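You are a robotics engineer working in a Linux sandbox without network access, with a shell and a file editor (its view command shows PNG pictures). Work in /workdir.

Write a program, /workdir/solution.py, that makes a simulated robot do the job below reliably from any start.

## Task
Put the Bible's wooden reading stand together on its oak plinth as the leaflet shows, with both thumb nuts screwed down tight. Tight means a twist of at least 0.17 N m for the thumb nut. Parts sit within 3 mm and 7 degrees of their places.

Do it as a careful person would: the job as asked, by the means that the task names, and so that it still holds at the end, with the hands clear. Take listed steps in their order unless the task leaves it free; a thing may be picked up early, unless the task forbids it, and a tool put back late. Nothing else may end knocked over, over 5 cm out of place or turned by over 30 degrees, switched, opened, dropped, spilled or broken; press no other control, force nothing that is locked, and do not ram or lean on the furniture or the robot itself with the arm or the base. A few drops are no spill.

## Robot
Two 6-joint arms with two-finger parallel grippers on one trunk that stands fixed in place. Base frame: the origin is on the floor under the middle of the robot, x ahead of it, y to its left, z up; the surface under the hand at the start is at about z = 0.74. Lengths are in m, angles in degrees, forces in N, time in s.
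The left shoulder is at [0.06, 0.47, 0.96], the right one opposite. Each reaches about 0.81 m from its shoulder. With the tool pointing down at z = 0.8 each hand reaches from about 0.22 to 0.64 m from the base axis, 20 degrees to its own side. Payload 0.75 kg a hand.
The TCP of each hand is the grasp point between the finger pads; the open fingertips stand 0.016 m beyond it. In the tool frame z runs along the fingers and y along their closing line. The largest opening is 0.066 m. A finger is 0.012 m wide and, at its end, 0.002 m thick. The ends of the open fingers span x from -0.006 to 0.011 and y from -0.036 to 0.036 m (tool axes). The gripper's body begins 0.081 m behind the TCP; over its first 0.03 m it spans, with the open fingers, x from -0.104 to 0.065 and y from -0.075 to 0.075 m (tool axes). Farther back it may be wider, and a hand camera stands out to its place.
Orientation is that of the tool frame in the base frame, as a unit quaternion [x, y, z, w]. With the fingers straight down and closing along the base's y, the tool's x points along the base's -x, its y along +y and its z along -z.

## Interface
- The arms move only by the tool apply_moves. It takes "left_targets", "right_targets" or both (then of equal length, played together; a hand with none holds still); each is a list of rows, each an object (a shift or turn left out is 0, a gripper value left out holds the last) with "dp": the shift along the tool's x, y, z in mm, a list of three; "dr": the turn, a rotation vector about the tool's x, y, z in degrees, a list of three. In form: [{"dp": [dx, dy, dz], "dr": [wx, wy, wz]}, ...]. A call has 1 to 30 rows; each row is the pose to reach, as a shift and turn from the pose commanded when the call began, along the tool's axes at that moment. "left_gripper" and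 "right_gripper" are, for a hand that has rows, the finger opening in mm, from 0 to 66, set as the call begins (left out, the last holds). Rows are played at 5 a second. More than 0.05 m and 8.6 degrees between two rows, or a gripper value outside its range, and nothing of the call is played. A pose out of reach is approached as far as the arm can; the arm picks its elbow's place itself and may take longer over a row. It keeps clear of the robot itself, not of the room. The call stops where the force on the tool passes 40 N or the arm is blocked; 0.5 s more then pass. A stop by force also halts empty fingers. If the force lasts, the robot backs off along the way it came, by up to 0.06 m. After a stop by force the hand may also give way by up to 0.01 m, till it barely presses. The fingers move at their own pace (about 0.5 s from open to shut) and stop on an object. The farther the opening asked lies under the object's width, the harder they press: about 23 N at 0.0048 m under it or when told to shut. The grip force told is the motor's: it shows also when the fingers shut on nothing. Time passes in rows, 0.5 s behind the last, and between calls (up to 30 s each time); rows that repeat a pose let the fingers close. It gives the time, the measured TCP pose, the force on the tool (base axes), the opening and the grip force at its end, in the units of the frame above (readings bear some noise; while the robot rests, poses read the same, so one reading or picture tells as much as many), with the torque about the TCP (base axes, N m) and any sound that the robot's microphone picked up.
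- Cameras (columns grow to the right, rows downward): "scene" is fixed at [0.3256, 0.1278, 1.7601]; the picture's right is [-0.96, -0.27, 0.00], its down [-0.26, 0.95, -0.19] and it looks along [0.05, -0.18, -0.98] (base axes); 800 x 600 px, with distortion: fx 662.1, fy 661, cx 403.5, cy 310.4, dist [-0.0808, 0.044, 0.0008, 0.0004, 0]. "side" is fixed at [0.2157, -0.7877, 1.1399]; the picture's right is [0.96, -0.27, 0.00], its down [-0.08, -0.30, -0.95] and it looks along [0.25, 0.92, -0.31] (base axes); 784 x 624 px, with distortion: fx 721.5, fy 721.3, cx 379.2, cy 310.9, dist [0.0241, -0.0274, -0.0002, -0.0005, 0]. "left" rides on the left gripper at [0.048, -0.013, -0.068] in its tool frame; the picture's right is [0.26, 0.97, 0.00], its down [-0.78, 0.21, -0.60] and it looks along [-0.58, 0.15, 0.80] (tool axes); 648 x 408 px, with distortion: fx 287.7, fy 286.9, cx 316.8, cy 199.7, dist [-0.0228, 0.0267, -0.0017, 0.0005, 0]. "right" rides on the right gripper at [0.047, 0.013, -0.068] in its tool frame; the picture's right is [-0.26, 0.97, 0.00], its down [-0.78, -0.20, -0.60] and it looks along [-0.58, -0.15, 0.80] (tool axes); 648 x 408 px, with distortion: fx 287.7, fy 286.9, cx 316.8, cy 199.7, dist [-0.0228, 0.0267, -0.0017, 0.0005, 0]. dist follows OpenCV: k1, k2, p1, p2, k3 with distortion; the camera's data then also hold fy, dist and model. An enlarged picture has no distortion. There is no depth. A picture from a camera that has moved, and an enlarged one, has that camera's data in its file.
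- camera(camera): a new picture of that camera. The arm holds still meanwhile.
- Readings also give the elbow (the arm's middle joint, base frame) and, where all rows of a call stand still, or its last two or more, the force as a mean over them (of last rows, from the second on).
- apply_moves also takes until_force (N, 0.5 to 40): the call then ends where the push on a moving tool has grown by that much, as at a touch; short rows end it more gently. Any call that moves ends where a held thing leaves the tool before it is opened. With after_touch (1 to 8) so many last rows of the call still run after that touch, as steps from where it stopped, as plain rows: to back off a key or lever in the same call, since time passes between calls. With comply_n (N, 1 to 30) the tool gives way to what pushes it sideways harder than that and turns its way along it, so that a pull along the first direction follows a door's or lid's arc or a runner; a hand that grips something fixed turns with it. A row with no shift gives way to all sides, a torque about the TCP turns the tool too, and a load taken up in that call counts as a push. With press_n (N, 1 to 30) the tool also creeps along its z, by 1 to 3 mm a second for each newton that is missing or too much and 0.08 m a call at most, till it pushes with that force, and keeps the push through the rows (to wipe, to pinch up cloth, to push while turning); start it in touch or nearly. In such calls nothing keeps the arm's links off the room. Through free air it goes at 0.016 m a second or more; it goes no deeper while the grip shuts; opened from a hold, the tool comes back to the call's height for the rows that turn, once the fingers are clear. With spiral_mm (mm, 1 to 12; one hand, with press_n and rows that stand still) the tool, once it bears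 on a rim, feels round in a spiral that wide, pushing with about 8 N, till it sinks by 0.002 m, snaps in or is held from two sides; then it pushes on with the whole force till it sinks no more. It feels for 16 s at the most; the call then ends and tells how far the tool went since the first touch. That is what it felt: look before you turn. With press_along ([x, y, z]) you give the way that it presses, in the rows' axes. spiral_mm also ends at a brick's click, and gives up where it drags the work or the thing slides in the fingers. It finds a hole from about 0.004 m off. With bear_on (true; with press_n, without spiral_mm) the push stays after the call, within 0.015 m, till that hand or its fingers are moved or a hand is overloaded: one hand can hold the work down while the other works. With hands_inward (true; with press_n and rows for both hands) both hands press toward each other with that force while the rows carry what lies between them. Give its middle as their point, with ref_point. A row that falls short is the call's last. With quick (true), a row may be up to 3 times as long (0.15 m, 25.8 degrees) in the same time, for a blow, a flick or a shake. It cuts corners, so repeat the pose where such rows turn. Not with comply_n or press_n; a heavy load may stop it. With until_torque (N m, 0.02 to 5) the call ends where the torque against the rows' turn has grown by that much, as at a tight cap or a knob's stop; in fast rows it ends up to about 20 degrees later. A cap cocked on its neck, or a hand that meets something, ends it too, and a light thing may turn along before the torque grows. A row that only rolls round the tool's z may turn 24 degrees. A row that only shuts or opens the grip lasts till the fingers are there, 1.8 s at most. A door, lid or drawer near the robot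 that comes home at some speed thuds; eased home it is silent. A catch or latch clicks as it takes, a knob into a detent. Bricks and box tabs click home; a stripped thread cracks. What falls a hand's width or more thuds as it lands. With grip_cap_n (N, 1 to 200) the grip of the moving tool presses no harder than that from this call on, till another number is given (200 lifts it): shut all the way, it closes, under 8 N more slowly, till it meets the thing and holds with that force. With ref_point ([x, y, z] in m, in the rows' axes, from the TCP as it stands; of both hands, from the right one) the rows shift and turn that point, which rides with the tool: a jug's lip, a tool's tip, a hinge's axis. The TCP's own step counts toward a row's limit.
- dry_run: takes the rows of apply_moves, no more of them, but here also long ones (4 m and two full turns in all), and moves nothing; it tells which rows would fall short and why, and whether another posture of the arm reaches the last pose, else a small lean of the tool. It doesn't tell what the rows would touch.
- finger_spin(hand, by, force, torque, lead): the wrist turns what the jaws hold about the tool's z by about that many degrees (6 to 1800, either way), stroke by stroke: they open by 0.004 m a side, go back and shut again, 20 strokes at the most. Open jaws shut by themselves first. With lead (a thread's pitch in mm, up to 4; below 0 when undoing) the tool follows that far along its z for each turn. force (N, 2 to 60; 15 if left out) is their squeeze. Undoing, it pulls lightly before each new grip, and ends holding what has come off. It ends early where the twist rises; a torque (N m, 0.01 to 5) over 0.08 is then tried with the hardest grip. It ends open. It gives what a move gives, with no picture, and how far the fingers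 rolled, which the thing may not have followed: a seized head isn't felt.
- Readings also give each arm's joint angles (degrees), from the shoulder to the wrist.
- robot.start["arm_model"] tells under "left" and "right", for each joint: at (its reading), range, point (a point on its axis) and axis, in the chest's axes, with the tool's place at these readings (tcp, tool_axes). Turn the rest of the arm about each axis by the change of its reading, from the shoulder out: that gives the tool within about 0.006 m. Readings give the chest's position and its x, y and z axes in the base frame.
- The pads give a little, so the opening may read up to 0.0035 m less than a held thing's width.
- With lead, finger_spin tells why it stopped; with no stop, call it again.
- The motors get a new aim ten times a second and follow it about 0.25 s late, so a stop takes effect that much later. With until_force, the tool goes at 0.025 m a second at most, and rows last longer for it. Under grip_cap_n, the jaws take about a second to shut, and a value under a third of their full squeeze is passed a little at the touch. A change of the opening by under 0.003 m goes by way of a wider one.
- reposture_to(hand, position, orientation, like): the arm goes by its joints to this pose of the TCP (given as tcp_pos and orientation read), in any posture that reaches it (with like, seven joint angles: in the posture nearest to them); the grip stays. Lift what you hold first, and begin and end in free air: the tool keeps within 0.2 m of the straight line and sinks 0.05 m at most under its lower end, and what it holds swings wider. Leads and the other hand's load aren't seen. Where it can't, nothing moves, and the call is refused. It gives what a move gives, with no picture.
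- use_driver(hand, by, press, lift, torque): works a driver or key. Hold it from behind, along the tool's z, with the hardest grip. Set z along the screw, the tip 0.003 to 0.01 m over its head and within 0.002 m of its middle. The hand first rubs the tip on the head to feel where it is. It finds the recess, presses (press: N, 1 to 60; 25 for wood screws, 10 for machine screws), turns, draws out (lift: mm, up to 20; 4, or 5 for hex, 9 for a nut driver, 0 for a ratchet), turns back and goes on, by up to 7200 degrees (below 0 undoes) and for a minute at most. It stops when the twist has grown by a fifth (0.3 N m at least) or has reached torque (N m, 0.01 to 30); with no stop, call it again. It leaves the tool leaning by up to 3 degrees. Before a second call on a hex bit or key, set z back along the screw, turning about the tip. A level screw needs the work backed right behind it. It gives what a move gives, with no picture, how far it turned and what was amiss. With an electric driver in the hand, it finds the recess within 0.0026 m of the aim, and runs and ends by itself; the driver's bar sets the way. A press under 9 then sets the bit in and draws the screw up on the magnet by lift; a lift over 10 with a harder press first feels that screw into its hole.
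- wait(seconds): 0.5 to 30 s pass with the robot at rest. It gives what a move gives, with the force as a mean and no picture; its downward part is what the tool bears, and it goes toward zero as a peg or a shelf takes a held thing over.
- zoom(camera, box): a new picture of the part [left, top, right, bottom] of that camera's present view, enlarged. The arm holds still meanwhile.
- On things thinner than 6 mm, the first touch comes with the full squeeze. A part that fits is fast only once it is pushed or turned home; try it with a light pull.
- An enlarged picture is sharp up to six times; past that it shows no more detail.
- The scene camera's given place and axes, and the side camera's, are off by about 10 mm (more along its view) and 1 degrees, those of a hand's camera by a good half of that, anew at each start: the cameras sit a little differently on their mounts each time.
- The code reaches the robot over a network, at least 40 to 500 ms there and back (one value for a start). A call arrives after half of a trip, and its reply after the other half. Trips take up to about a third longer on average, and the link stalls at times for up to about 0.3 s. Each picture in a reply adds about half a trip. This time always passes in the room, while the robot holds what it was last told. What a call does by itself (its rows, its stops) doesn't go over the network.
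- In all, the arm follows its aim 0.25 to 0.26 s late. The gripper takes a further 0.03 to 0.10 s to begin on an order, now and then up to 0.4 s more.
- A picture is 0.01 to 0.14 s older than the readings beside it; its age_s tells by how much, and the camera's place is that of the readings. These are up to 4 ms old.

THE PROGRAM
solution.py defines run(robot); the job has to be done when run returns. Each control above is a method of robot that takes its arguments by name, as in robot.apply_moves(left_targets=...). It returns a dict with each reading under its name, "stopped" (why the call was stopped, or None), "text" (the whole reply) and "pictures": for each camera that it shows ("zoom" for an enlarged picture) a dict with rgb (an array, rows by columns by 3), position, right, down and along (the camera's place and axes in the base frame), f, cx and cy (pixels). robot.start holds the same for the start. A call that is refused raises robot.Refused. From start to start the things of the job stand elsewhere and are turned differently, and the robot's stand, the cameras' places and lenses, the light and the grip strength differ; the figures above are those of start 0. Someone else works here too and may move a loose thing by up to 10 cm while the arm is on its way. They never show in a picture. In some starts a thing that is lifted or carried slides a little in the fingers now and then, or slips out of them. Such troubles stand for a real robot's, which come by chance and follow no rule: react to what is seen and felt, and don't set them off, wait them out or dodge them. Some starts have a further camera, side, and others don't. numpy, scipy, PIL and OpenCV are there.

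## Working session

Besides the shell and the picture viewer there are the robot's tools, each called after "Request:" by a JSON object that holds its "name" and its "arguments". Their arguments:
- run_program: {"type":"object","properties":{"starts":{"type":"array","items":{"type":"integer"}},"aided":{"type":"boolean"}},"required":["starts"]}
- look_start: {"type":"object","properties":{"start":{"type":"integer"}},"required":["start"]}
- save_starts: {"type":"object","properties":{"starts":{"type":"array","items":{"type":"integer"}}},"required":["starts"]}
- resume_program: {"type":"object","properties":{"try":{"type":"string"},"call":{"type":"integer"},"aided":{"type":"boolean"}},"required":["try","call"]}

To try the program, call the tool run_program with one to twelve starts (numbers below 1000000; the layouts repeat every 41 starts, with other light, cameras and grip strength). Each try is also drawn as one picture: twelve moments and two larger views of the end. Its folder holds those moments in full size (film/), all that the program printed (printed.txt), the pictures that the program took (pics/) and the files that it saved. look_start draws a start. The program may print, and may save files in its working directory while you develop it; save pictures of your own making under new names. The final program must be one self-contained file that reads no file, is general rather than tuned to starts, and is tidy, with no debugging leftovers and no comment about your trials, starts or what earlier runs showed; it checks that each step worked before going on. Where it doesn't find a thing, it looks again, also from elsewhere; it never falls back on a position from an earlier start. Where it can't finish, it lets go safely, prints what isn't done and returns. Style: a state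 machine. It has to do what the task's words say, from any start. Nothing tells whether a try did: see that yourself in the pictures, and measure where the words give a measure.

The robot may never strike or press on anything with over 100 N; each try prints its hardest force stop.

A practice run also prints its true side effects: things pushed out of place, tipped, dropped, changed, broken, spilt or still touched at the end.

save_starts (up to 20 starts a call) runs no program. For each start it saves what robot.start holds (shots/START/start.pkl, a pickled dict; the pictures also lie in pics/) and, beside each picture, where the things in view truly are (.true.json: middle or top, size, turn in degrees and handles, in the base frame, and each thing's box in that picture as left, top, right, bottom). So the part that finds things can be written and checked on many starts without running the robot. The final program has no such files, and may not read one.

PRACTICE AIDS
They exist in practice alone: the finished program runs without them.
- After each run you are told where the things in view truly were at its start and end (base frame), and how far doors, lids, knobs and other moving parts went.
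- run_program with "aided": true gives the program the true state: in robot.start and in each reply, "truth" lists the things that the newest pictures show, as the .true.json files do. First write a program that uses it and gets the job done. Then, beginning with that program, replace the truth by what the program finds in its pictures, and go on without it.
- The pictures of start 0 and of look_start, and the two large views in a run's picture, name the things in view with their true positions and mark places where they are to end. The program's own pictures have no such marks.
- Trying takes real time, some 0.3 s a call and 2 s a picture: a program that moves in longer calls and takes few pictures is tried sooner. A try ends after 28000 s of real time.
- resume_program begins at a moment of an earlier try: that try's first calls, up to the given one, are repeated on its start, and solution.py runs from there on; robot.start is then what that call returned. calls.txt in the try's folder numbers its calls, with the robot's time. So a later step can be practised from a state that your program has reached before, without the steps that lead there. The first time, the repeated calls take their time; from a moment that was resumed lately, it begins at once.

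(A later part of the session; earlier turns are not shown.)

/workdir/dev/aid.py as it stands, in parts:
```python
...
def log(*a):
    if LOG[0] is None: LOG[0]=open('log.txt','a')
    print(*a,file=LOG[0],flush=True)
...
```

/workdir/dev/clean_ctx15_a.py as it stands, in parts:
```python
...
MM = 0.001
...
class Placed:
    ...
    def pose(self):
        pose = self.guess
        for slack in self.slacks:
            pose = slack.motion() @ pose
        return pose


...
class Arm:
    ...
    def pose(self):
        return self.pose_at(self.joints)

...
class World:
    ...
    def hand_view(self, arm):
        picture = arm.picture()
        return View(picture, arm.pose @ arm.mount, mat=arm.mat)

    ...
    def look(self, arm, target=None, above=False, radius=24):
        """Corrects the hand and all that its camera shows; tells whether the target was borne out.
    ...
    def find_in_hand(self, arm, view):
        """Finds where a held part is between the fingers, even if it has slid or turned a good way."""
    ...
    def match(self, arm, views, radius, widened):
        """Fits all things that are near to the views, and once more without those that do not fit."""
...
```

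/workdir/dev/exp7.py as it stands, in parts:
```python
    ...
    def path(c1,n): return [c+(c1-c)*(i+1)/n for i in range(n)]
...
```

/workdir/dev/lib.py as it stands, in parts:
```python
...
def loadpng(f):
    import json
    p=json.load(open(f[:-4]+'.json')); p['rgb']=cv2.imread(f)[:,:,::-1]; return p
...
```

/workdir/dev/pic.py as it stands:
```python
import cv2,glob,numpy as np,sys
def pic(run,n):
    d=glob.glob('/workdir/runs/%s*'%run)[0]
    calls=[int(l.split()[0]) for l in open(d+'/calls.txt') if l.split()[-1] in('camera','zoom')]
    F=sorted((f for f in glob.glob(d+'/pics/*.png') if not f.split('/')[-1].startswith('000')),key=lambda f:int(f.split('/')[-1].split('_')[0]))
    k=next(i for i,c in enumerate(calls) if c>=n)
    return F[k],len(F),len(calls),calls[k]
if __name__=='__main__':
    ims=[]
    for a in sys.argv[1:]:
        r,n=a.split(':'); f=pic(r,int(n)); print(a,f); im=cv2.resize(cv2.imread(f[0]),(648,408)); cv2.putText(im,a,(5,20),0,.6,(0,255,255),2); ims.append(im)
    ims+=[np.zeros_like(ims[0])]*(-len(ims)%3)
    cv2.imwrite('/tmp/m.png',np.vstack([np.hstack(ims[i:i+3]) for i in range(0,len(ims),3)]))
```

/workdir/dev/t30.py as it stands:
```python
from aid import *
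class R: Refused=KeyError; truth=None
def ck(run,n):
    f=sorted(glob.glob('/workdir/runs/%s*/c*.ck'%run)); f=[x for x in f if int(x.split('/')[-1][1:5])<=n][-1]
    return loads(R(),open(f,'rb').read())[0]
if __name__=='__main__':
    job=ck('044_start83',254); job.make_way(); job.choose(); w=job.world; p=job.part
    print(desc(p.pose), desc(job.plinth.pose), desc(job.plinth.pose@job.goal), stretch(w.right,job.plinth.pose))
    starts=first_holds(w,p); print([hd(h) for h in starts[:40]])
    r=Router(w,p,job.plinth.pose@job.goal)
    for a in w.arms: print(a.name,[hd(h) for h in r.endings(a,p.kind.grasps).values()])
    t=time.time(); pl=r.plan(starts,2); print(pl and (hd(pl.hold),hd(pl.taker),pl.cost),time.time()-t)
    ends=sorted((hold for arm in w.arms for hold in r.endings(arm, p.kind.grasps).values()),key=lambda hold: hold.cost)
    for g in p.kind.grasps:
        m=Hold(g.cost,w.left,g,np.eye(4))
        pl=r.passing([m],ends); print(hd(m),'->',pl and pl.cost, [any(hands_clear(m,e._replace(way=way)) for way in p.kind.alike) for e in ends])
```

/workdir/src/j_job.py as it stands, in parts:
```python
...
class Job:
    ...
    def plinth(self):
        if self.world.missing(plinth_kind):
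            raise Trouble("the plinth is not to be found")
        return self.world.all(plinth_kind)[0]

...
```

```bash
cd /workdir/dev; cat > t38.py <<'E'
from t30 import *
from pic import pic
import re
PICS[0]=False; LOG[0]=open('/dev/null','w')
FREE=eval(sys.argv[1])
for d in sorted(glob.glob('/workdir/runs/053*')):
    run=os.path.basename(d); steps=[]
    for l in open(d+'/log.txt'):
        if l.startswith('==') and ' insert pe' in l: n0=int(l.split()[1][1:]); steps=[]
        elif re.match(r'  L\d+',l): steps.append(('L',int(l.split()[0][1:])))
        elif l.startswith('  FIH'): steps.append(('F',int(l.split()[1][1:])))
        elif l.startswith('PEG') and ' head ' in l:
            if 'tries1 in' in l and int(l.split('#')[1])%3: continue
            job=ck(run,n0); w=job.world; p=job.part; arm=p.carrier; r=w.robot; r.n=0
            if FREE: p.freedom=FREE
            for k,(what,n) in enumerate(steps):
                if what=='F' and ('L',n) in steps: continue
                P=loadpng(pic(run,n)[0]); r.camera=lambda **a:{'pictures':{arm.name:P}}
                if what=='L': w.look(arm,job.plinth)
                else: w.find_in_hand(arm,w.hand_view(arm))
            g=job.plinth.pose@job.goal; off=(p.pose-g)[:3,3]/MM
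            print(run[9:],l.split('bias')[1][4:].strip(),'=> xy',off[:2].round(1),'z%.1f tilt%.0f'%(off[2],np.degrees(np.arccos(p.pose[2,2]))),flush=True)
E
(./py t38.py None > /tmp/a.txt 2>&1 &) ; ./py t38.py "((2,0.5,2),(4,4,4))" > /tmp/b.txt 2>&1; sleep 5; paste -d'|' /tmp/a.txt <(sed 's/.*=>//' /tmp/b.txt) | cut -c1-200
```

```text
100 tries1 in est-1.0 foot0 tilt2 #714 => xy [1.6 0. ] z-1.0 tilt1| xy [ 1.8 -0.2] z-0.9 tilt1
103 tries1 in est1.7 foot0 tilt3 #381 => xy [0.4 0.8] z1.7 tilt2| xy [0.2 0.6] z1.5 tilt3
103 tries2 in est0.7 foot0 tilt1 #429 => xy [1.1 0.6] z0.7 tilt1| xy [4.  1.1] z0.1 tilt2
103 tries2 has slid in the f est13.4 foot13 tilt0 #498 => xy [-1.1 -8.4] z13.5 tilt1| xy [-0.6 -7.9] z13.4 tilt1
103 tries1 has slid in the f est29.5 foot28 tilt8 #592 => xy [  4.2 -13.1] z29.5 tilt9| xy [  4.2 -13. ] z29.4 tilt10
87 tries1 in est-0.3 foot0 tilt0 #732 => xy [0.4 0.9] z-0.3 tilt0| xy [0.4 0.9] z-0.4 tilt0
87 tries1 in est0.1 foot0 tilt1 #747 => xy [0.8 0.4] z0.1 tilt1| xy [0.7 0.8] z-0.2 tilt2
87 tries2 in est1.4 foot0 tilt2 #824 => xy [1.7 1.5] z1.4 tilt2| xy [1.7 1.5] z1.4 tilt2
87 tries2 has slid in the f est18.8 foot16 tilt15 #868 => xy [ 11. -11.] z12.8 tilt15| xy [ 11.  -11.1] z12.8 tilt16
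87 tries1 in est-0.1 foot0 tilt0 #948 => xy [0.8 0.4] z-0.1 tilt1| xy [0.8 0.4] z-0.1 tilt1
94 tries1 in est0.7 foot0 tilt1 #696 => xy [ 0.7 -1.6] z0.7 tilt2| xy [-0.4 -3.2] z-0.1 tilt4
94 tries2 in est2.2 foot0 tilt5 #724 => xy [-0.6  2.2] z2.2 tilt4| xy [-0.7  2.2] z2.0 tilt4
94 tries1 in est-0.0 foot0 tilt1 #849 => xy [0.7 0.1] z-0.0 tilt1| xy [0.7 0.1] z-0.1 tilt1
94 tries1 in est-0.1 foot0 tilt1 #867 => xy [1.1 0.1] z-0.1 tilt1| xy [1.1 0.1] z-0.0 tilt1
94 tries2 has slid in the f est15.8 foot16 tilt4 #915 => xy [-3.4 -3.2] z15.9 tilt3| xy [-3.4 -3.3] z15.9 tilt4
94 tries3 in est-1.8 foot0 tilt3 #961 => xy [-0.7  1.1] z-1.7 tilt3| xy [-0.8  1.3] z-1.7 tilt3
96 tries3 in est3.6 foot10 tilt26 #757 => xy [4.5 4.9] z3.6 tilt1| xy [4.4 4.6] z3.3 tilt0
96 tries1 in est-0.1 foot0 tilt3 #882 => xy [-0.1  0.8] z-0.1 tilt1| xy [-0.1  0.8] z-0.0 tilt1
96 tries1 has slid in the f est18.1 foot17 tilt2 #938 => xy [-5.6 -8.2] z18.1 tilt4| xy [-5.6 -8.1] z18.0 tilt4
96 tries1 in est-0.2 foot0 tilt2 #963 => xy [1.  1.7] z-0.2 tilt1| xy [1.  1.7] z-0.1 tilt1
96 tries1 has slid in the f est16.9 foot15 tilt15 #981 => xy [-7.6  5.5] z16.9 tilt13| xy [-7.5  5.7] z16.8 tilt13
96 tries2 has slid in the f est17.3 foot17 tilt3 #1048 => xy [-3. -4.] z17.3 tilt3| xy [-3.1 -3.9] z17.1 tilt3
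98 tries1 in est0.3 foot0 tilt0 #423 => xy [0.6 1.1] z0.3 tilt1| xy [0.6 1.1] z0.3 tilt1
98 tries1 in est0.6 foot0 tilt0 #441 => xy [0.9 1.2] z0.6 tilt1| xy [0.9 1.2] z0.6 tilt1
98 tries1 in est1.5 foot0 tilt2 #495 => xy [-0.4  1.5] z1.5 tilt3| xy [-0.5  1.4] z1.6 tilt3
98 tries2 in est1.1 foot0 tilt1 #522 => xy [-0.8  3.4] z1.0 tilt5| xy [1. 2.] z-0.5 tilt3
```

```bash
cd /workdir/dev; cat build.sh; ls -la src; ./build.sh; wc /workdir/solution.py; diff fallback_050.py /workdir/solution.py
```

```text
#!/bin/bash
cat /workdir/src/[a-z]_*.py > /workdir/solution.py; python3 -m py_compile /workdir/solution.py && wc -l /workdir/solution.py
2624 /workdir/solution.py
  2624  16070 130971 /workdir/solution.py
464a465,469
> def by_head(grasp):
>     """Whether a grasp has a peg by its round head, where it tips over more easily than by its body."""
>     return grasp.pose[2, 3] + 0.008 * grasp.pose[2, 2] > 0.04
> 
> 
1814c1819
<     def __init__(self, world, thing, goal):
---
>     def __init__(self, world, thing, goal, choosy):
1815a1821
>         self.head_cost = 8 * (choosy and thing.kind is peg_kind)
1825c1831,1832
<         return {hold.grasp: hold for hold in reversed(found)}
---
>         return {hold.grasp: hold._replace(cost=hold.cost + self.head_cost * by_head(hold.grasp))
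>                 for hold in reversed(found)}
1968c1975
<         low = [hold for hold in first_holds(world, peg) if carry(hold.grasp.pose, PADS)[2] < 0.04]
---
>         low = [hold for hold in first_holds(world, peg) if not by_head(hold.grasp)]
2395c2402
<         """What ranks the parts for a step: one that lies on the plinth comes first."""
---
>         """What ranks the parts for a step: one on the plinth comes first, then a loose one, which may roll away."""
2398c2405
<         return beside, least_cost(first_holds(self.world, part)) + 10 * distance
---
>         return beside, least_cost(first_holds(self.world, part)) + 10 * distance + 8 * (part.carrier is not None)
2412c2419
<             router = Router(world, part, self.plinth.pose @ self.goal)
---
>             router = Router(world, part, self.plinth.pose @ self.goal, choosy=self.states < 14)ls: cannot access 'src': No such file or directory
```

Request:
{"name": "run_program", "arguments": {"starts": [105,106,107,108,109,110,111,112,113,114,115,116]}}

```text
start 105: the program ran to its end; ended at 757 s after 368 calls; force stops 0; side effects: none; picture: runs/054_start105/film.png
truly, at the start (base frame, m): oak plinth middle [0.544, -0.109, 0.762], turned 82.0 degrees; notched side middle [0.518, 0.15, 0.816], turned -93.0 degrees; page peg middle [0.492, 0.216, 0.775], turned -93.0 degrees; notched side middle [0.515, 0.09, 0.816], turned -93.0 degrees; page peg middle [0.548, 0.213, 0.775], turned -93.0 degrees; round rail middle [0.29, 0.141, 0.76], turned -80.0 degrees; round rail middle [0.337, 0.149, 0.76], turned -80.0 degrees; round rail middle [0.385, 0.157, 0.76], turned -80.0 degrees; ledge bar middle [0.386, -0.181, 0.747], turned -87.0 degrees; thumb nut middle [0.326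, -0.232, 0.747], turned 139.0 degrees; thumb nut middle [0.29, -0.055, 0.747], turned 38.0 degrees; rail cradle middle [0.337, 0.149, 0.75], turned -80.0 degrees; parts block middle [0.517, 0.155, 0.749], turned -93.0 degrees; bronze altar middle [0.303, 0.359, 0.758], turned -97.0 degrees; wash basin middle [0.377, 0.359, 0.757], turned -90.0 degrees; pillar middle [0.454, 0.359, 0.786], turned -90.0 degrees
truly, at the end (base frame, m): oak plinth middle [0.393, -0.25, 0.762], turned 81.0 degrees; notched side middle [0.518, 0.15, 0.816], turned -93.0 degrees; page peg middle [0.492, 0.216, 0.775], turned -93.0 degrees; notched side middle [0.515, 0.09, 0.816], turned -93.0 degrees; page peg middle [0.548, 0.213, 0.775], turned -93.0 degrees; round rail middle [0.29, 0.141, 0.76], turned -80.0 degrees; round rail middle [0.337, 0.149, 0.76], turned -80.0 degrees; round rail middle [0.385, 0.157, 0.76], turned -80.0 degrees; ledge bar middle [0.492, -0.453, 0.758], turned -180.0 degrees; thumb nut middle [0.424, -0.516, 0.747], turned 168.0 degrees; thumb nut middle [0.29, -0.055, 0.747], turned 38.0 degrees; bread table middle [0.34, 0.56, 0.758], turned -94.0 degrees; lampstand middle [0.34, 0.49, 0.767], turned -84.0 degrees; basin foot middle [0.34, 0.425, 0.754], turned -90.0 degrees; tabernacle base middle [0.495, 0.587, 0.749], turned -90.0 degrees; bronze altar middle [0.303, 0.359, 0.758], turned -97.0 degrees
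Trouble: the right camera does not show the ledge bar where it should be
Trouble: the ledge bar is not to be found
Trouble: the ledge bar is not to be found
Trouble: the ledge bar is not to be found
Trouble: the ledge bar is not to be found
Trouble: the ledge bar is not to be found
Trouble: the ledge bar is not to be found
Not done: ledge bar, thumb nut, thumb nut, notched side, notched side, round rail, round rail, round rail, page peg, page peg (the ledge bar is not to be found).

start 106: the program ran to its end; ended at 1221 s after 746 calls; force stops 0; side effects: none; picture: runs/054_start106/film.png
truly, at the start (base frame, m): oak plinth middle [0.598, -0.106, 0.762], turned -88.0 degrees; notched side middle [0.596, 0.161, 0.816], turned -96.0 degrees; page peg middle [0.574, 0.228, 0.775], turned -96.0 degrees; notched side middle [0.589, 0.101, 0.816], turned -96.0 degrees; page peg middle [0.63, 0.222, 0.775], turned -96.0 degrees; round rail middle [0.34, 0.195, 0.748], turned -114.0 degrees; round rail middle [0.433, 0.157, 0.76], turned -98.0 degrees; round rail middle [0.48, 0.15, 0.76], turned -98.0 degrees; ledge bar middle [0.439, -0.147, 0.747], turned -93.0 degrees; thumb nut middle [0.422, 0.014, 0.747], turned 97.0 degrees; thumb nut middle [0.378, -0.228, 0.747], turned -150.0 degrees; bread table middle [0.39, 0.56, 0.758], turned -94.0 degrees; lampstand middle [0.39, 0.49, 0.767], turned -84.0 degrees; tabernacle base middle [0.545, 0.587, 0.749], turned -90.0 degrees; basin foot middle [0.39, 0.425, 0.754], turned -90.0 degrees
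truly, at the end (base frame, m): oak plinth middle [0.428, -0.212, 0.762], turned -89.0 degrees; notched side middle [0.45, -0.296, 0.817], turned -89.0 degrees; page peg middle [0.37, -0.171, 0.79], turned -163.0 degrees; notched side middle [0.448, -0.126, 0.817], turned -89.0 degrees; page peg middle [0.371, -0.255, 0.79], turned 151.0 degrees; round rail middle [0.42, -0.212, 0.795], turned 91.0 degrees; round rail middle [0.488, -0.211, 0.863], turned 91.0 degrees; round rail middle [0.454, -0.211, 0.829], turned 91.0 degrees; ledge bar middle [0.37, -0.213, 0.766], turned 91.0 degrees; thumb nut middle [0.368, -0.111, 0.78], turned 167.0 degrees; thumb nut middle [0.372, -0.315, 0.78], turned -137.0 degrees; bread table middle [0.39, 0.56, 0.758], turned -94.0 degrees; lampstand middle [0.39, 0.49, 0.767], turned -84.0 degrees; basin foot middle [0.39, 0.425, 0.754], turned -90.0 degrees; bronze altar middle [0.353, 0.359, 0.758], turned -97.0 degrees; wash basin middle [0.427, 0.359, 0.757], turned -90.0 degrees
The thumb nut is tight at 0.28 N m.
Trouble: the thumb nut has slipped from the fingers
The thumb nut is tight at 0.37 N m.
The reading stand is together.

start 107: the program ran to its end; ended at 1036 s after 655 calls; force stops 0; side effects: none; picture: runs/054_start107/film.png
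truly, at the start (base frame, m): oak plinth middle [0.576, -0.179, 0.762], turned -80.0 degrees; notched side middle [0.565, 0.075, 0.816], turned -89.0 degrees; page peg middle [0.535, 0.14, 0.775], turned -89.0 degrees; notched side middle [0.566, 0.015, 0.816], turned -89.0 degrees; page peg middle [0.591, 0.141, 0.775], turned -89.0 degrees; round rail middle [0.303, 0.155, 0.748], turned 89.0 degrees; round rail middle [0.406, 0.088, 0.76], turned -83.0 degrees; round rail middle [0.453, 0.093, 0.76], turned -83.0 degrees; ledge bar middle [0.399, -0.224, 0.747], turned -97.0 degrees; thumb nut middle [0.331, -0.23, 0.747], turned 63.0 degrees; thumb nut middle [0.301, -0.122, 0.747], turned -98.0 degrees; rail cradle middle [0.406, 0.088, 0.75], turned -83.0 degrees; bronze altar middle [0.353, 0.309, 0.758], turned -97.0 degrees; wash basin middle [0.427, 0.309, 0.757], turned -90.0 degrees; basin rest middle [0.427, 0.309, 0.747], turned -90.0 degrees; pillar middle [0.504, 0.309, 0.786], turned -90.0 degrees
truly, at the end (base frame, m): oak plinth middle [0.467, -0.271, 0.762], turned -81.0 degrees; notched side middle [0.475, -0.184, 0.817], turned -81.0 degrees; page peg middle [0.403, -0.239, 0.79], turned -98.0 degrees; notched side middle [0.501, -0.352, 0.817], turned -81.0 degrees; page peg middle [0.417, -0.322, 0.79], turned 54.0 degrees; round rail middle [0.459, -0.272, 0.795], turned -81.0 degrees; round rail middle [0.526, -0.262, 0.863], turned -81.0 degrees; round rail middle [0.493, -0.266, 0.829], turned -81.0 degrees; ledge bar middle [0.41, -0.28, 0.766], turned 99.0 degrees; thumb nut middle [0.394, -0.18, 0.78], turned -8.0 degrees; thumb nut middle [0.426, -0.381, 0.78], turned -76.0 degrees; bread table middle [0.39, 0.51, 0.758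], turned -94.0 degrees; lampstand middle [0.39, 0.44, 0.767], turned -84.0 degrees; basin foot middle [0.39, 0.375, 0.754], turned -90.0 degrees; tabernacle base middle [0.545, 0.537, 0.749], turned -90.0 degrees; bronze altar middle [0.353, 0.309, 0.758], turned -97.0 degrees
The thumb nut is tight at 0.32 N m.
The thumb nut is tight at 0.32 N m.
The reading stand is together.

start 108: the program ran to its end; ended at 1336 s after 723 calls; force stops 0; side effects: none; picture: runs/054_start108/film.png
truly, at the start (base frame, m): oak plinth middle [0.515, -0.11, 0.762], turned -90.0 degrees; notched side middle [0.541, 0.14, 0.816], turned -90.0 degrees; page peg middle [0.512, 0.205, 0.775], turned -90.0 degrees; notched side middle [0.541, 0.08, 0.816], turned -90.0 degrees; page peg middle [0.568, 0.205, 0.775], turned -90.0 degrees; round rail middle [0.322, 0.145, 0.76], turned -90.0 degrees; round rail middle [0.275, -0.012, 0.748], turned -95.0 degrees; round rail middle [0.513, 0.282, 0.748], turned 177.0 degrees; ledge bar middle [0.387, -0.095, 0.747], turned 85.0 degrees; thumb nut middle [0.303, -0.065, 0.747], turned 90.0 degrees; thumb nut middle [0.264, -0.222, 0.747], turned 153.0 degrees; rail cradle middle [0.37, 0.145, 0.75], turned -90.0 degrees; tin lid middle [0.565, -0.39, 0.749], turned 90.0 degrees; parts block middle [0.54, 0.145, 0.749], turned -90.0 degrees; wash basin middle [0.377, 0.359, 0.757], turned -90.0 degrees; bronze altar middle [0.303, 0.359, 0.758], turned -97.0 degrees
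truly, at the end (base frame, m): oak plinth middle [0.388, -0.182, 0.762], turned -93.0 degrees; notched side middle [0.404, -0.268, 0.817], turned -93.0 degrees; page peg middle [0.333, -0.136, 0.79], turned 161.0 degrees; notched side middle [0.414, -0.098, 0.817], turned -93.0 degrees; page peg middle [0.328, -0.219, 0.79], turned 117.0 degrees; round rail middle [0.414, -0.182, 0.829], turned 87.0 degrees; round rail middle [0.381, -0.181, 0.795], turned 87.0 degrees; round rail middle [0.448, -0.185, 0.863], turned -94.0 degrees; ledge bar middle [0.331, -0.178, 0.766], turned -93.0 degrees; thumb nut middle [0.336, -0.076, 0.78], turned -17.0 degrees; thumb nut middle [0.324, -0.28, 0.78], turned 0.0 degrees; bread table middle [0.34, 0.56, 0.758], turned -94.0 degrees; lampstand middle [0.34, 0.49, 0.767], turned -84.0 degrees; basin foot middle [0.34, 0.425, 0.754], turned -90.0 degrees; tabernacle base middle [0.495, 0.587, 0.749], turned -90.0 degrees; bronze altar middle [0.303, 0.359, 0.758], turned -97.0 degrees
The thumb nut is tight at 0.29 N m.
The thumb nut is tight at 0.33 N m.
Trouble: the left camera does not show the round rail where it should be
The reading stand is together.

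start 109: the program ran to its end; ended at 1143 s after 673 calls; force stops 0; side effects: none; picture: runs/054_start109/film.png
truly, at the start (base frame, m): oak plinth middle [0.608, -0.165, 0.762], turned -89.0 degrees; notched side middle [0.605, 0.123, 0.816], turned -67.0 degrees; page peg middle [0.554, 0.172, 0.775], turned -67.0 degrees; notched side middle [0.628, 0.068, 0.816], turned -67.0 degrees; page peg middle [0.605, 0.193, 0.775], turned -67.0 degrees; round rail middle [0.312, -0.01, 0.748], turned -87.0 degrees; round rail middle [0.386, 0.124, 0.76], turned -84.0 degrees; round rail middle [0.434, 0.129, 0.76], turned -84.0 degrees; ledge bar middle [0.445, -0.229, 0.747], turned -94.0 degrees; thumb nut middle [0.358, -0.229, 0.747], turned -125.0 degrees; thumb nut middle [0.4, -0.074, 0.747], turned 162.0 degrees; rail cradle middle [0.386, 0.124, 0.75], turned -84.0 degrees; bronze altar middle [0.353, 0.309, 0.758], turned -97.0 degrees; wash basin middle [0.427, 0.309, 0.757], turned -90.0 degrees; basin rest middle [0.427, 0.309, 0.747], turned -90.0 degrees; pillar middle [0.504, 0.309, 0.786], turned -90.0 degrees
truly, at the end (base frame, m): oak plinth middle [0.445, -0.275, 0.762], turned -93.0 degrees; notched side middle [0.471, -0.191, 0.817], turned -93.0 degrees; page peg middle [0.39, -0.23, 0.79], turned 87.0 degrees; notched side middle [0.463, -0.361, 0.817], turned -93.0 degrees; page peg middle [0.386, -0.314, 0.79], turned 43.0 degrees; round rail middle [0.438, -0.274, 0.795], turned -93.0 degrees; round rail middle [0.505, -0.277, 0.863], turned -93.0 degrees; round rail middle [0.472, -0.276, 0.829], turned 87.0 degrees; ledge bar middle [0.388, -0.272, 0.766], turned 87.0 degrees; thumb nut middle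 [0.382, -0.374, 0.78], turned -164.0 degrees; thumb nut middle [0.393, -0.17, 0.78], turned 101.0 degrees; bread table middle [0.39, 0.51, 0.758], turned -94.0 degrees; lampstand middle [0.39, 0.44, 0.767], turned -84.0 degrees; basin foot middle [0.39, 0.375, 0.754], turned -90.0 degrees; tabernacle base middle [0.545, 0.537, 0.749], turned -90.0 degrees; bronze altar middle [0.353, 0.309, 0.758], turned -97.0 degrees
The thumb nut is tight at 0.34 N m.
The thumb nut is tight at 0.44 N m.
The reading stand is together.

start 110: the program ran to its end; ended at 1443 s after 768 calls; force stops 0; side effects: none; picture: runs/054_start110/film.png
truly, at the start (base frame, m): oak plinth middle [0.514, -0.024, 0.762], turned -90.0 degrees; notched side middle [0.552, 0.227, 0.816], turned -70.0 degrees; page peg middle [0.503, 0.278, 0.775], turned -70.0 degrees; notched side middle [0.572, 0.17, 0.816], turned -70.0 degrees; page peg middle [0.556, 0.297, 0.775], turned -70.0 degrees; round rail middle [0.308, 0.213, 0.76], turned -88.0 degrees; round rail middle [0.354, 0.272, 0.76], turned -88.0 degrees; round rail middle [0.402, 0.274, 0.76], turned -88.0 degrees; ledge bar middle [0.368, -0.011, 0.747], turned -83.0 degrees; thumb nut middle [0.261, 0.018, 0.747], turned 142.0 degrees; thumb nut middle [0.296, -0.098, 0.747], turned -9.0 degrees; rail cradle middle [0.354, 0.272, 0.75], turned -88.0 degrees; parts block middle [0.55, 0.231, 0.749], turned -70.0 degrees; bronze altar middle [0.303, 0.459, 0.758], turned -97.0 degrees; wash basin middle [0.377, 0.459, 0.757], turned -90.0 degrees; pillar middle [0.454, 0.459, 0.786], turned -90.0 degrees
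truly, at the end (base frame, m): oak plinth middle [0.361, -0.176, 0.762], turned -94.0 degrees; notched side middle [0.376, -0.262, 0.817], turned -94.0 degrees; page peg middle [0.306, -0.13, 0.79], turned -139.0 degrees; notched side middle [0.389, -0.093, 0.817], turned -94.0 degrees; page peg middle [0.3, -0.213, 0.79], turned 161.0 degrees; round rail middle [0.353, -0.175, 0.795], turned 86.0 degrees; round rail middle [0.387, -0.178, 0.829], turned 86.0 degrees; round rail middle [0.421, -0.179, 0.863], turned -94.0 degrees; ledge bar middle [0.303, -0.172, 0.766], turned 86.0 degrees; thumb nut middle [0.311, -0.07, 0.78], turned 54.0 degrees; thumb nut middle [0.296, -0.273, 0.78], turned -42.0 degrees; lampstand middle [0.34, 0.59, 0.767], turned -84.0 degrees; basin foot middle [0.34, 0.525, 0.754], turned -90.0 degrees; bread table middle [0.34, 0.66, 0.758], turned -94.0 degrees; bronze altar middle [0.303, 0.459, 0.758], turned -97.0 degrees; wash basin middle [0.377, 0.459, 0.757], turned -90.0 degrees
The thumb nut is tight at 0.31 N m.
The thumb nut is tight at 0.25 N m.
Trouble: the left camera does not show the round rail where it should be
The reading stand is together.

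start 111: the program ran to its end; ended at 1135 s after 672 calls; force stops 0; side effects: none; picture: runs/054_start111/film.png
truly, at the start (base frame, m): oak plinth middle [0.562, -0.114, 0.762], turned -85.0 degrees; notched side middle [0.58, 0.145, 0.816], turned -91.0 degrees; page peg middle [0.552, 0.211, 0.775], turned -91.0 degrees; notched side middle [0.579, 0.085, 0.816], turned -91.0 degrees; page peg middle [0.608, 0.21, 0.775], turned -91.0 degrees; round rail middle [0.386, 0.136, 0.76], turned -89.0 degrees; round rail middle [0.434, 0.137, 0.76], turned -89.0 degrees; round rail middle [0.322, 0.004, 0.748], turned 83.0 degrees; ledge bar middle [0.429, -0.204, 0.747], turned -89.0 degrees; thumb nut middle [0.344, -0.148, 0.747], turned 101.0 degrees; thumb nut middle [0.36, -0.201, 0.747], turned -162.0 degrees; bread table middle [0.39, 0.56, 0.758], turned -94.0 degrees; tin lid middle [0.615, -0.39, 0.749], turned 90.0 degrees; lampstand middle [0.39, 0.49, 0.767], turned -84.0 degrees; tabernacle base middle [0.545, 0.587, 0.749], turned -90.0 degrees; flask cap middle [0.615, -0.465, 0.748], turned 90.0 degrees
truly, at the end (base frame, m): oak plinth middle [0.428, -0.247, 0.762], turned -87.0 degrees; notched side middle [0.454, -0.331, 0.817], turned -87.0 degrees; page peg middle [0.369, -0.208, 0.79], turned 139.0 degrees; notched side middle [0.445, -0.161, 0.817], turned -87.0 degrees; page peg middle [0.374, -0.292, 0.79], turned 139.0 degrees; round rail middle [0.488, -0.244, 0.863], turned -86.0 degrees; round rail middle [0.454, -0.246, 0.829], turned 93.0 degrees; round rail middle [0.421, -0.247, 0.795], turned -87.0 degrees; ledge bar middle [0.371, -0.25, 0.766], turned 93.0 degrees; thumb nut middle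 [0.376, -0.352, 0.78], turned -43.0 degrees; thumb nut middle [0.365, -0.149, 0.78], turned 109.0 degrees; bread table middle [0.39, 0.56, 0.758], turned -94.0 degrees; lampstand middle [0.39, 0.49, 0.767], turned -84.0 degrees; basin foot middle [0.39, 0.425, 0.754], turned -90.0 degrees; bronze altar middle [0.353, 0.359, 0.758], turned -97.0 degrees; wash basin middle [0.427, 0.359, 0.757], turned -90.0 degrees
The thumb nut is tight at 0.43 N m.
The thumb nut is tight at 0.44 N m.
The reading stand is together.

start 112: the program ran to its end; ended at 1128 s after 658 calls; force stops 0; side effects: none; picture: runs/054_start112/film.png
truly, at the start (base frame, m): oak plinth middle [0.591, -0.19, 0.762], turned -84.0 degrees; notched side middle [0.601, 0.138, 0.816], turned -98.0 degrees; page peg middle [0.58, 0.206, 0.775], turned -98.0 degrees; notched side middle [0.593, 0.079, 0.816], turned -98.0 degrees; page peg middle [0.636, 0.199, 0.775], turned -98.0 degrees; round rail middle [0.366, 0.107, 0.76], turned -94.0 degrees; round rail middle [0.414, 0.103, 0.76], turned -94.0 degrees; round rail middle [0.462, 0.1, 0.76], turned -94.0 degrees; ledge bar middle [0.45, -0.222, 0.747], turned -89.0 degrees; thumb nut middle [0.326, -0.293, 0.747], turned -150.0 degrees; thumb nut middle [0.338, -0.121, 0.747], turned -24.0 degrees; bread table middle [0.39, 0.51, 0.758], turned -94.0 degrees; lampstand middle [0.39, 0.44, 0.767], turned -84.0 degrees; rail cradle middle [0.414, 0.103, 0.75], turned -94.0 degrees; tabernacle base middle [0.545, 0.537, 0.749], turned -90.0 degrees; basin foot middle [0.39, 0.375, 0.754], turned -90.0 degrees
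truly, at the end (base frame, m): oak plinth middle [0.464, -0.287, 0.762], turned -86.0 degrees; notched side middle [0.491, -0.37, 0.817], turned -86.0 degrees; page peg middle [0.405, -0.249, 0.79], turned 109.0 degrees; notched side middle [0.48, -0.201, 0.817], turned -86.0 degrees; page peg middle [0.41, -0.332, 0.79], turned 34.0 degrees; round rail middle [0.524, -0.283, 0.863], turned -86.0 degrees; round rail middle [0.49, -0.285, 0.829], turned -86.0 degrees; round rail middle [0.457, -0.288, 0.795], turned -86.0 degrees; ledge bar middle [0.407, -0.291, 0.766], turned 94.0 degrees; thumb nut middle [0.413, -0.392, 0.78], turned -76.0 degrees; thumb nut middle [0.4, -0.189, 0.78], turned -108.0 degrees; bread table middle [0.39, 0.51, 0.758], turned -94.0 degrees; lampstand middle [0.39, 0.44, 0.767], turned -84.0 degrees; basin foot middle [0.39, 0.375, 0.754], turned -90.0 degrees; tabernacle base middle [0.545, 0.537, 0.749], turned -90.0 degrees; bronze altar middle [0.353, 0.309, 0.758], turned -97.0 degrees
The thumb nut is tight at 0.33 N m.
Trouble: the thumb nut has slid in the fingers
The thumb nut is tight at 0.34 N m.
Trouble: the right arm was kept short of its aim
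The reading stand is together.

start 113: the program ran to its end; ended at 1475 s after 962 calls; force stops 0; side effects: none; picture: runs/054_start113/film.png
truly, at the start (base frame, m): oak plinth middle [0.593, -0.089, 0.762], turned -92.0 degrees; notched side middle [0.582, 0.164, 0.816], turned -93.0 degrees; page peg middle [0.556, 0.231, 0.775], turned -93.0 degrees; notched side middle [0.579, 0.104, 0.816], turned -93.0 degrees; page peg middle [0.612, 0.228, 0.775], turned -93.0 degrees; round rail middle [0.376, 0.201, 0.76], turned -90.0 degrees; round rail middle [0.424, 0.201, 0.76], turned -90.0 degrees; round rail middle [0.472, 0.201, 0.76], turned -90.0 degrees; ledge bar middle [0.44, -0.201, 0.747], turned 89.0 degrees; thumb nut middle [0.395, 0.054, 0.747], turned 8.0 degrees; thumb nut middle [0.381, -0.059, 0.747], turned -176.0 degrees; rail cradle middle [0.424, 0.201, 0.75], turned -90.0 degrees; wash basin middle [0.427, 0.409, 0.757], turned -90.0 degrees; pillar middle [0.504, 0.409, 0.786], turned -90.0 degrees; bronze altar middle [0.353, 0.409, 0.758], turned -97.0 degrees; parts block middle [0.581, 0.169, 0.749], turned -93.0 degrees
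truly, at the end (base frame, m): oak plinth middle [0.392, -0.124, 0.762], turned -98.0 degrees; notched side middle [0.401, -0.211, 0.817], turned -98.0 degrees; page peg middle [0.341, -0.075, 0.79], turned -84.0 degrees; notched side middle [0.425, -0.043, 0.817], turned -98.0 degrees; page peg middle [0.329, -0.158, 0.79], turned -68.0 degrees; round rail middle [0.384, -0.122, 0.795], turned -98.0 degrees; round rail middle [0.417, -0.127, 0.829], turned 82.0 degrees; round rail middle [0.451, -0.131, 0.863], turned -98.0 degrees; ledge bar middle [0.335, -0.116, 0.766], turned 82.0 degrees; thumb nut middle [0.349, -0.015, 0.78], turned -115.0 degrees; thumb nut middle [0.32, -0.217, 0.78], turned -85.0 degrees; lampstand middle [0.39, 0.54, 0.767], turned -84.0 degrees; bread table middle [0.39, 0.61, 0.758], turned -94.0 degrees; basin foot middle [0.39, 0.475, 0.754], turned -90.0 degrees; bronze altar middle [0.353, 0.409, 0.758], turned -97.0 degrees; wash basin middle [0.427, 0.409, 0.757], turned -90.0 degrees
The thumb nut is tight at 0.23 N m.
The thumb nut is tight at 0.31 N m.
The reading stand is together.

start 114: the program ran to its end; ended at 1311 s after 977 calls; force stops 0; side effects: none; picture: runs/054_start114/film.png
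truly, at the start (base frame, m): oak plinth middle [0.539, -0.015, 0.762], turned -78.0 degrees; notched side middle [0.527, 0.239, 0.816], turned -96.0 degrees; page peg middle [0.505, 0.307, 0.775], turned -96.0 degrees; notched side middle [0.521, 0.179, 0.816], turned -96.0 degrees; page peg middle [0.561, 0.301, 0.775], turned -96.0 degrees; round rail middle [0.259, 0.241, 0.748], turned 90.0 degrees; round rail middle [0.356, 0.266, 0.76], turned -78.0 degrees; round rail middle [0.57, 0.4, 0.748], turned -176.0 degrees; ledge bar middle [0.369, -0.073, 0.747], turned -85.0 degrees; thumb nut middle [0.302, -0.089, 0.747], turned 25.0 degrees; thumb nut middle [0.304, 0.001, 0.747], turned -34.0 degrees; pillar middle [0.454, 0.459, 0.786], turned -90.0 degrees; pillar middle [0.498, 0.459, 0.786], turned -90.0 degrees; pillar middle [0.542, 0.459, 0.786], turned -90.0 degrees; pillar middle [0.586, 0.459, 0.786], turned -90.0 degrees; pillar block middle [0.52, 0.459, 0.75], turned -90.0 degrees
truly, at the end (base frame, m): oak plinth middle [0.427, -0.155, 0.762], turned -81.0 degrees; notched side middle [0.461, -0.236, 0.817], turned -81.0 degrees; page peg middle [0.364, -0.123, 0.79], turned 172.0 degrees; notched side middle [0.435, -0.068, 0.817], turned -81.0 degrees; page peg middle [0.376, -0.206, 0.79], turned 82.0 degrees; round rail middle [0.419, -0.157, 0.795], turned 99.0 degrees; round rail middle [0.486, -0.145, 0.863], turned -81.0 degrees; round rail middle [0.453, -0.152, 0.829], turned -81.0 degrees; ledge bar middle [0.37, -0.164, 0.766], turned 98.0 degrees; thumb nut middle [0.386, -0.265, 0.78], turned 64.0 degrees; thumb nut middle [0.355, -0.063, 0.78], turned -107.0 degrees; lampstand middle [0.34, 0.59, 0.767], turned -84.0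 degrees; basin foot middle [0.34, 0.525, 0.754], turned -90.0 degrees; bread table middle [0.34, 0.66, 0.758], turned -94.0 degrees; bronze altar middle [0.303, 0.459, 0.758], turned -97.0 degrees; wash basin middle [0.377, 0.459, 0.757], turned -90.0 degrees
The thumb nut is tight at 0.29 N m.
The thumb nut is tight at 0.26 N m.
The reading stand is together.

start 115: the program ran to its end; ended at 1057 s after 701 calls; force stops 0; side effects: none; picture: runs/054_start115/film.png
truly, at the start (base frame, m): oak plinth middle [0.525, -0.071, 0.762], turned -90.0 degrees; notched side middle [0.557, 0.196, 0.816], turned -109.0 degrees; page peg middle [0.551, 0.266, 0.775], turned -109.0 degrees; notched side middle [0.538, 0.139, 0.816], turned -109.0 degrees; page peg middle [0.604, 0.248, 0.775], turned -109.0 degrees; round rail middle [0.335, 0.207, 0.76], turned -91.0 degrees; round rail middle [0.266, 0.242, 0.748], turned 93.0 degrees; round rail middle [0.431, 0.206, 0.76], turned -91.0 degrees; ledge bar middle [0.369, -0.195, 0.747], turned -84.0 degrees; thumb nut middle [0.301, -0.057, 0.747], turned -41.0 degrees; thumb nut middle [0.319, 0.028, 0.747], turned -73.0 degrees; rail cradle middle [0.383, 0.207, 0.75], turned -91.0 degrees; pillar middle [0.454, 0.409, 0.786], turned -90.0 degrees; wash basin middle [0.377, 0.409, 0.757], turned -90.0 degrees; bronze altar middle [0.303, 0.409, 0.758], turned -97.0 degrees; basin rest middle [0.377, 0.409, 0.747], turned -90.0 degrees
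truly, at the end (base frame, m): oak plinth middle [0.399, -0.206, 0.762], turned -91.0 degrees; notched side middle [0.418, -0.291, 0.817], turned -91.0 degrees; page peg middle [0.342, -0.163, 0.79], turned 131.0 degrees; notched side middle [0.421, -0.121, 0.817], turned -91.0 degrees; page peg middle [0.341, -0.247, 0.79], turned 119.0 degrees; round rail middle [0.458, -0.207, 0.863], turned 89.0 degrees; round rail middle [0.39, -0.206, 0.795], turned -91.0 degrees; round rail middle [0.424, -0.206, 0.829], turned 89.0 degrees; ledge bar middle [0.342, -0.205, 0.766], turned -91.0 degrees; thumb nut middle [0.343, -0.103, 0.78], turned -128.0 degrees; thumb nut middle [0.339, -0.307, 0.78], turned 162.0 degrees; lampstand middle [0.34, 0.54, 0.767], turned -84.0 degrees; bread table middle [0.34, 0.61, 0.758], turned -94.0 degrees; basin foot middle [0.34, 0.475, 0.754], turned -90.0 degrees; wash basin middle [0.377, 0.409, 0.757], turned -90.0 degrees; bronze altar middle [0.303, 0.409, 0.758], turned -97.0 degrees
The thumb nut is tight at 0.27 N m.
The thumb nut is tight at 0.27 N m.
The reading stand is together.

start 116: the program ran to its end; ended at 1131 s after 693 calls; force stops 0; side effects: none; picture: runs/054_start116/film.png
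truly, at the start (base frame, m): oak plinth middle [0.552, -0.025, 0.762], turned -86.0 degrees; notched side middle [0.576, 0.261, 0.816], turned -95.0 degrees; page peg middle [0.554, 0.329, 0.775], turned -95.0 degrees; notched side middle [0.571, 0.202, 0.816], turned -95.0 degrees; page peg middle [0.609, 0.324, 0.775], turned -95.0 degrees; round rail middle [0.33, 0.259, 0.76], turned -89.0 degrees; round rail middle [0.378, 0.26, 0.76], turned -89.0 degrees; round rail middle [0.426, 0.261, 0.76], turned -89.0 degrees; ledge bar middle [0.384, -0.073, 0.747], turned -83.0 degrees; thumb nut middle [0.289, -0.005, 0.747], turned 87.0 degrees; thumb nut middle [0.306, -0.112, 0.747], turned -38.0 degrees; rail cradle middle [0.378, 0.26, 0.75], turned -89.0 degrees; wash basin middle [0.377, 0.459, 0.757], turned -90.0 degrees; pillar middle [0.454, 0.459, 0.786], turned -90.0 degrees; bronze altar middle [0.303, 0.459, 0.758], turned -97.0 degrees; basin rest middle [0.377, 0.459, 0.747], turned -90.0 degrees
truly, at the end (base frame, m): oak plinth middle [0.389, -0.201, 0.762], turned -84.0 degrees; notched side middle [0.418, -0.284, 0.817], turned -84.0 degrees; page peg middle [0.328, -0.165, 0.79], turned 169.0 degrees; notched side middle [0.402, -0.115, 0.817], turned -84.0 degrees; page peg middle [0.336, -0.248, 0.79], turned 125.0 degrees; round rail middle [0.449, -0.196, 0.863], turned -85.0 degrees; round rail middle [0.382, -0.202, 0.795], turned 96.0 degrees; round rail middle [0.415, -0.198, 0.829], turned -85.0 degrees; ledge bar middle [0.332, -0.207, 0.766], turned 95.0 degrees; thumb nut middle [0.321, -0.106, 0.78], turned 2.0 degrees; thumb nut middle [0.341, -0.309, 0.78], turned -64.0 degrees; lampstand middle [0.34, 0.59, 0.767],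 turned -84.0 degrees; bread table middle [0.34, 0.66, 0.758], turned -94.0 degrees; basin foot middle [0.34, 0.525, 0.754], turned -90.0 degrees; bronze altar middle [0.303, 0.459, 0.758], turned -97.0 degrees; wash basin middle [0.377, 0.459, 0.757], turned -90.0 degrees
Trouble: the ledge bar has left the right hand
The thumb nut is tight at 0.33 N m.
The thumb nut is tight at 0.32 N m.
The reading stand is together.
```

```bash
cp /workdir/solution.py /workdir/dev/fallback_054.py; cd /workdir/runs/054_start105; ls | head; ls pics | grep png | head -80; cat calls.txt | cut -c1-200 | sed -n 1,140p
```

```text
calls.txt
film
film.png
pics
printed.txt
solution.py
000_left.png
000_right.png
000_scene.png
000_side.png
004_scene.png
005_zoom.png
006_zoom.png
007_zoom.png
009_zoom.png
010_zoom.png
012_zoom.png
013_zoom.png
014_zoom.png
016_zoom.png
017_zoom.png
018_zoom.png
022_left.png
024_left.png
026_left.png
027_left.png
030_left.png
031_left.png
036_right.png
038_right.png
039_right.png
041_right.png
044_right.png
045_right.png
048_right.png
049_zoom.png
051_right.png
059_right.png
063_right.png
073_right.png
076_right.png
077_right.png
079_right.png
087_right.png
090_right.png
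101_right.png
103_right.png
104_zoom.png
107_right.png
114_right.png
115_zoom.png
117_right.png
118_zoom.png
121_right.png
122_zoom.png
124_right.png
125_zoom.png
127_right.png
128_zoom.png
131_right.png
132_zoom.png
137_right.png
138_zoom.png
140_right.png
141_zoom.png
143_scene.png
144_zoom.png
145_zoom.png
146_zoom.png
147_zoom.png
148_zoom.png
149_zoom.png
150_zoom.png
151_zoom.png
152_zoom.png
154_zoom.png
156_left.png
157_left.png
160_left.png
161_left.png
164_right.png
165_right.png
168_right.png
169_right.png
171_right.png
172_right.png
1 4.2 s apply_moves
2 8.8 s apply_moves
3 9.3 s camera
4 11.0 s zoom
5 13.0 s zoom
6 16.1 s zoom
7 20.0 s zoom
8 21.5 s zoom
9 22.6 s zoom
10 24.9 s zoom
11 27.7 s zoom
12 28.9 s zoom
13 30.1 s zoom
14 30.9 s zoom
15 35.9 s apply_moves
16 37.9 s apply_moves
17 38.4 s camera
18 40.5 s apply_moves
19 41.0 s camera
20 41.8 s camera
21 43.7 s camera
22 48.9 s apply_moves
23 49.4 s camera
24 50.3 s camera
25 52.5 s apply_moves
26 56.9 s apply_moves
27 58.5 s apply_moves
28 59.0 s camera
29 60.8 s apply_moves
30 61.3 s camera
31 62.1 s camera
32 63.6 s camera
33 67.8 s apply_moves
34 68.3 s camera
35 69.3 s camera
36 76.8 s apply_moves
37 77.4 s camera
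38 78.1 s zoom
39 81.4 s apply_moves
40 81.9 s camera
41 83.9 s apply_moves
42 85.3 s apply_moves
43 86.7 s apply_moves
44 88.3 s apply_moves
45 90.9 s apply_moves
46 91.4 s camera
47 97.4 s apply_moves
48 99.4 s apply_moves
49 99.9 s camera
50 101.8 s apply_moves
51 103.2 s apply_moves
52 104.6 s apply_moves
53 106.0 s apply_moves
54 107.4 s apply_moves
55 109.9 s apply_moves
56 112.3 s apply_moves
57 112.8 s camera
58 116.3 s apply_moves
59 116.8 s camera
60 119.5 s camera
61 122.3 s apply_moves
62 122.8 s camera
63 124.7 s apply_moves
64 126.1 s apply_moves
65 127.5 s apply_moves
66 129.1 s apply_moves
67 131.1 s apply_moves
68 131.7 s camera
69 136.0 s apply_moves
70 137.4 s apply_moves
71 137.9 s camera
72 139.9 s apply_moves
73 141.3 s apply_moves
74 142.7 s apply_moves
75 144.1 s apply_moves
76 145.6 s apply_moves
77 147.0 s apply_moves
78 149.5 s apply_moves
79 151.9 s apply_moves
80 152.4 s camera
81 156.5 s apply_moves
82 157.0 s camera
83 157.8 s zoom
84 160.4 s apply_moves
85 161.0 s camera
86 162.9 s apply_moves
87 164.3 s apply_moves
88 165.8 s apply_moves
89 167.3 s apply_moves
90 169.5 s apply_moves
91 170.1 s camera
92 170.8 s zoom
93 173.6 s apply_moves
94 174.1 s camera
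95 174.9 s zoom
96 177.8 s apply_moves
97 178.3 s camera
98 179.0 s zoom
99 182.0 s apply_moves
100 182.5 s camera
101 183.3 s zoom
102 186.3 s apply_moves
103 186.8 s camera
104 187.5 s zoom
105 190.5 s apply_moves
106 190.9 s camera
107 191.7 s zoom
108 194.1 s apply_moves
109 195.7 s apply_moves
110 198.2 s apply_moves
111 198.7 s camera
112 199.5 s zoom
113 202.5 s apply_moves
114 202.9 s camera
115 203.7 s zoom
116 207.9 s apply_moves
117 208.4 s camera
118 209.2 s zoom
119 210.2 s zoom
120 212.1 s zoom
121 214.3 s zoom
122 215.2 s zoom
123 216.6 s zoom
124 218.1 s zoom
125 219.4 s zoom
126 220.7 s zoom
127 222.0 s zoom
128 226.8 s apply_moves
129 227.2 s camera
130 228.9 s camera
131 234.0 s apply_moves
132 234.5 s camera
133 235.4 s camera
134 238.3 s apply_moves
135 242.6 s apply_moves
136 243.2 s camera
137 244.4 s camera
138 249.8 s apply_moves
139 250.3 s camera
140 251.2 s camera
```

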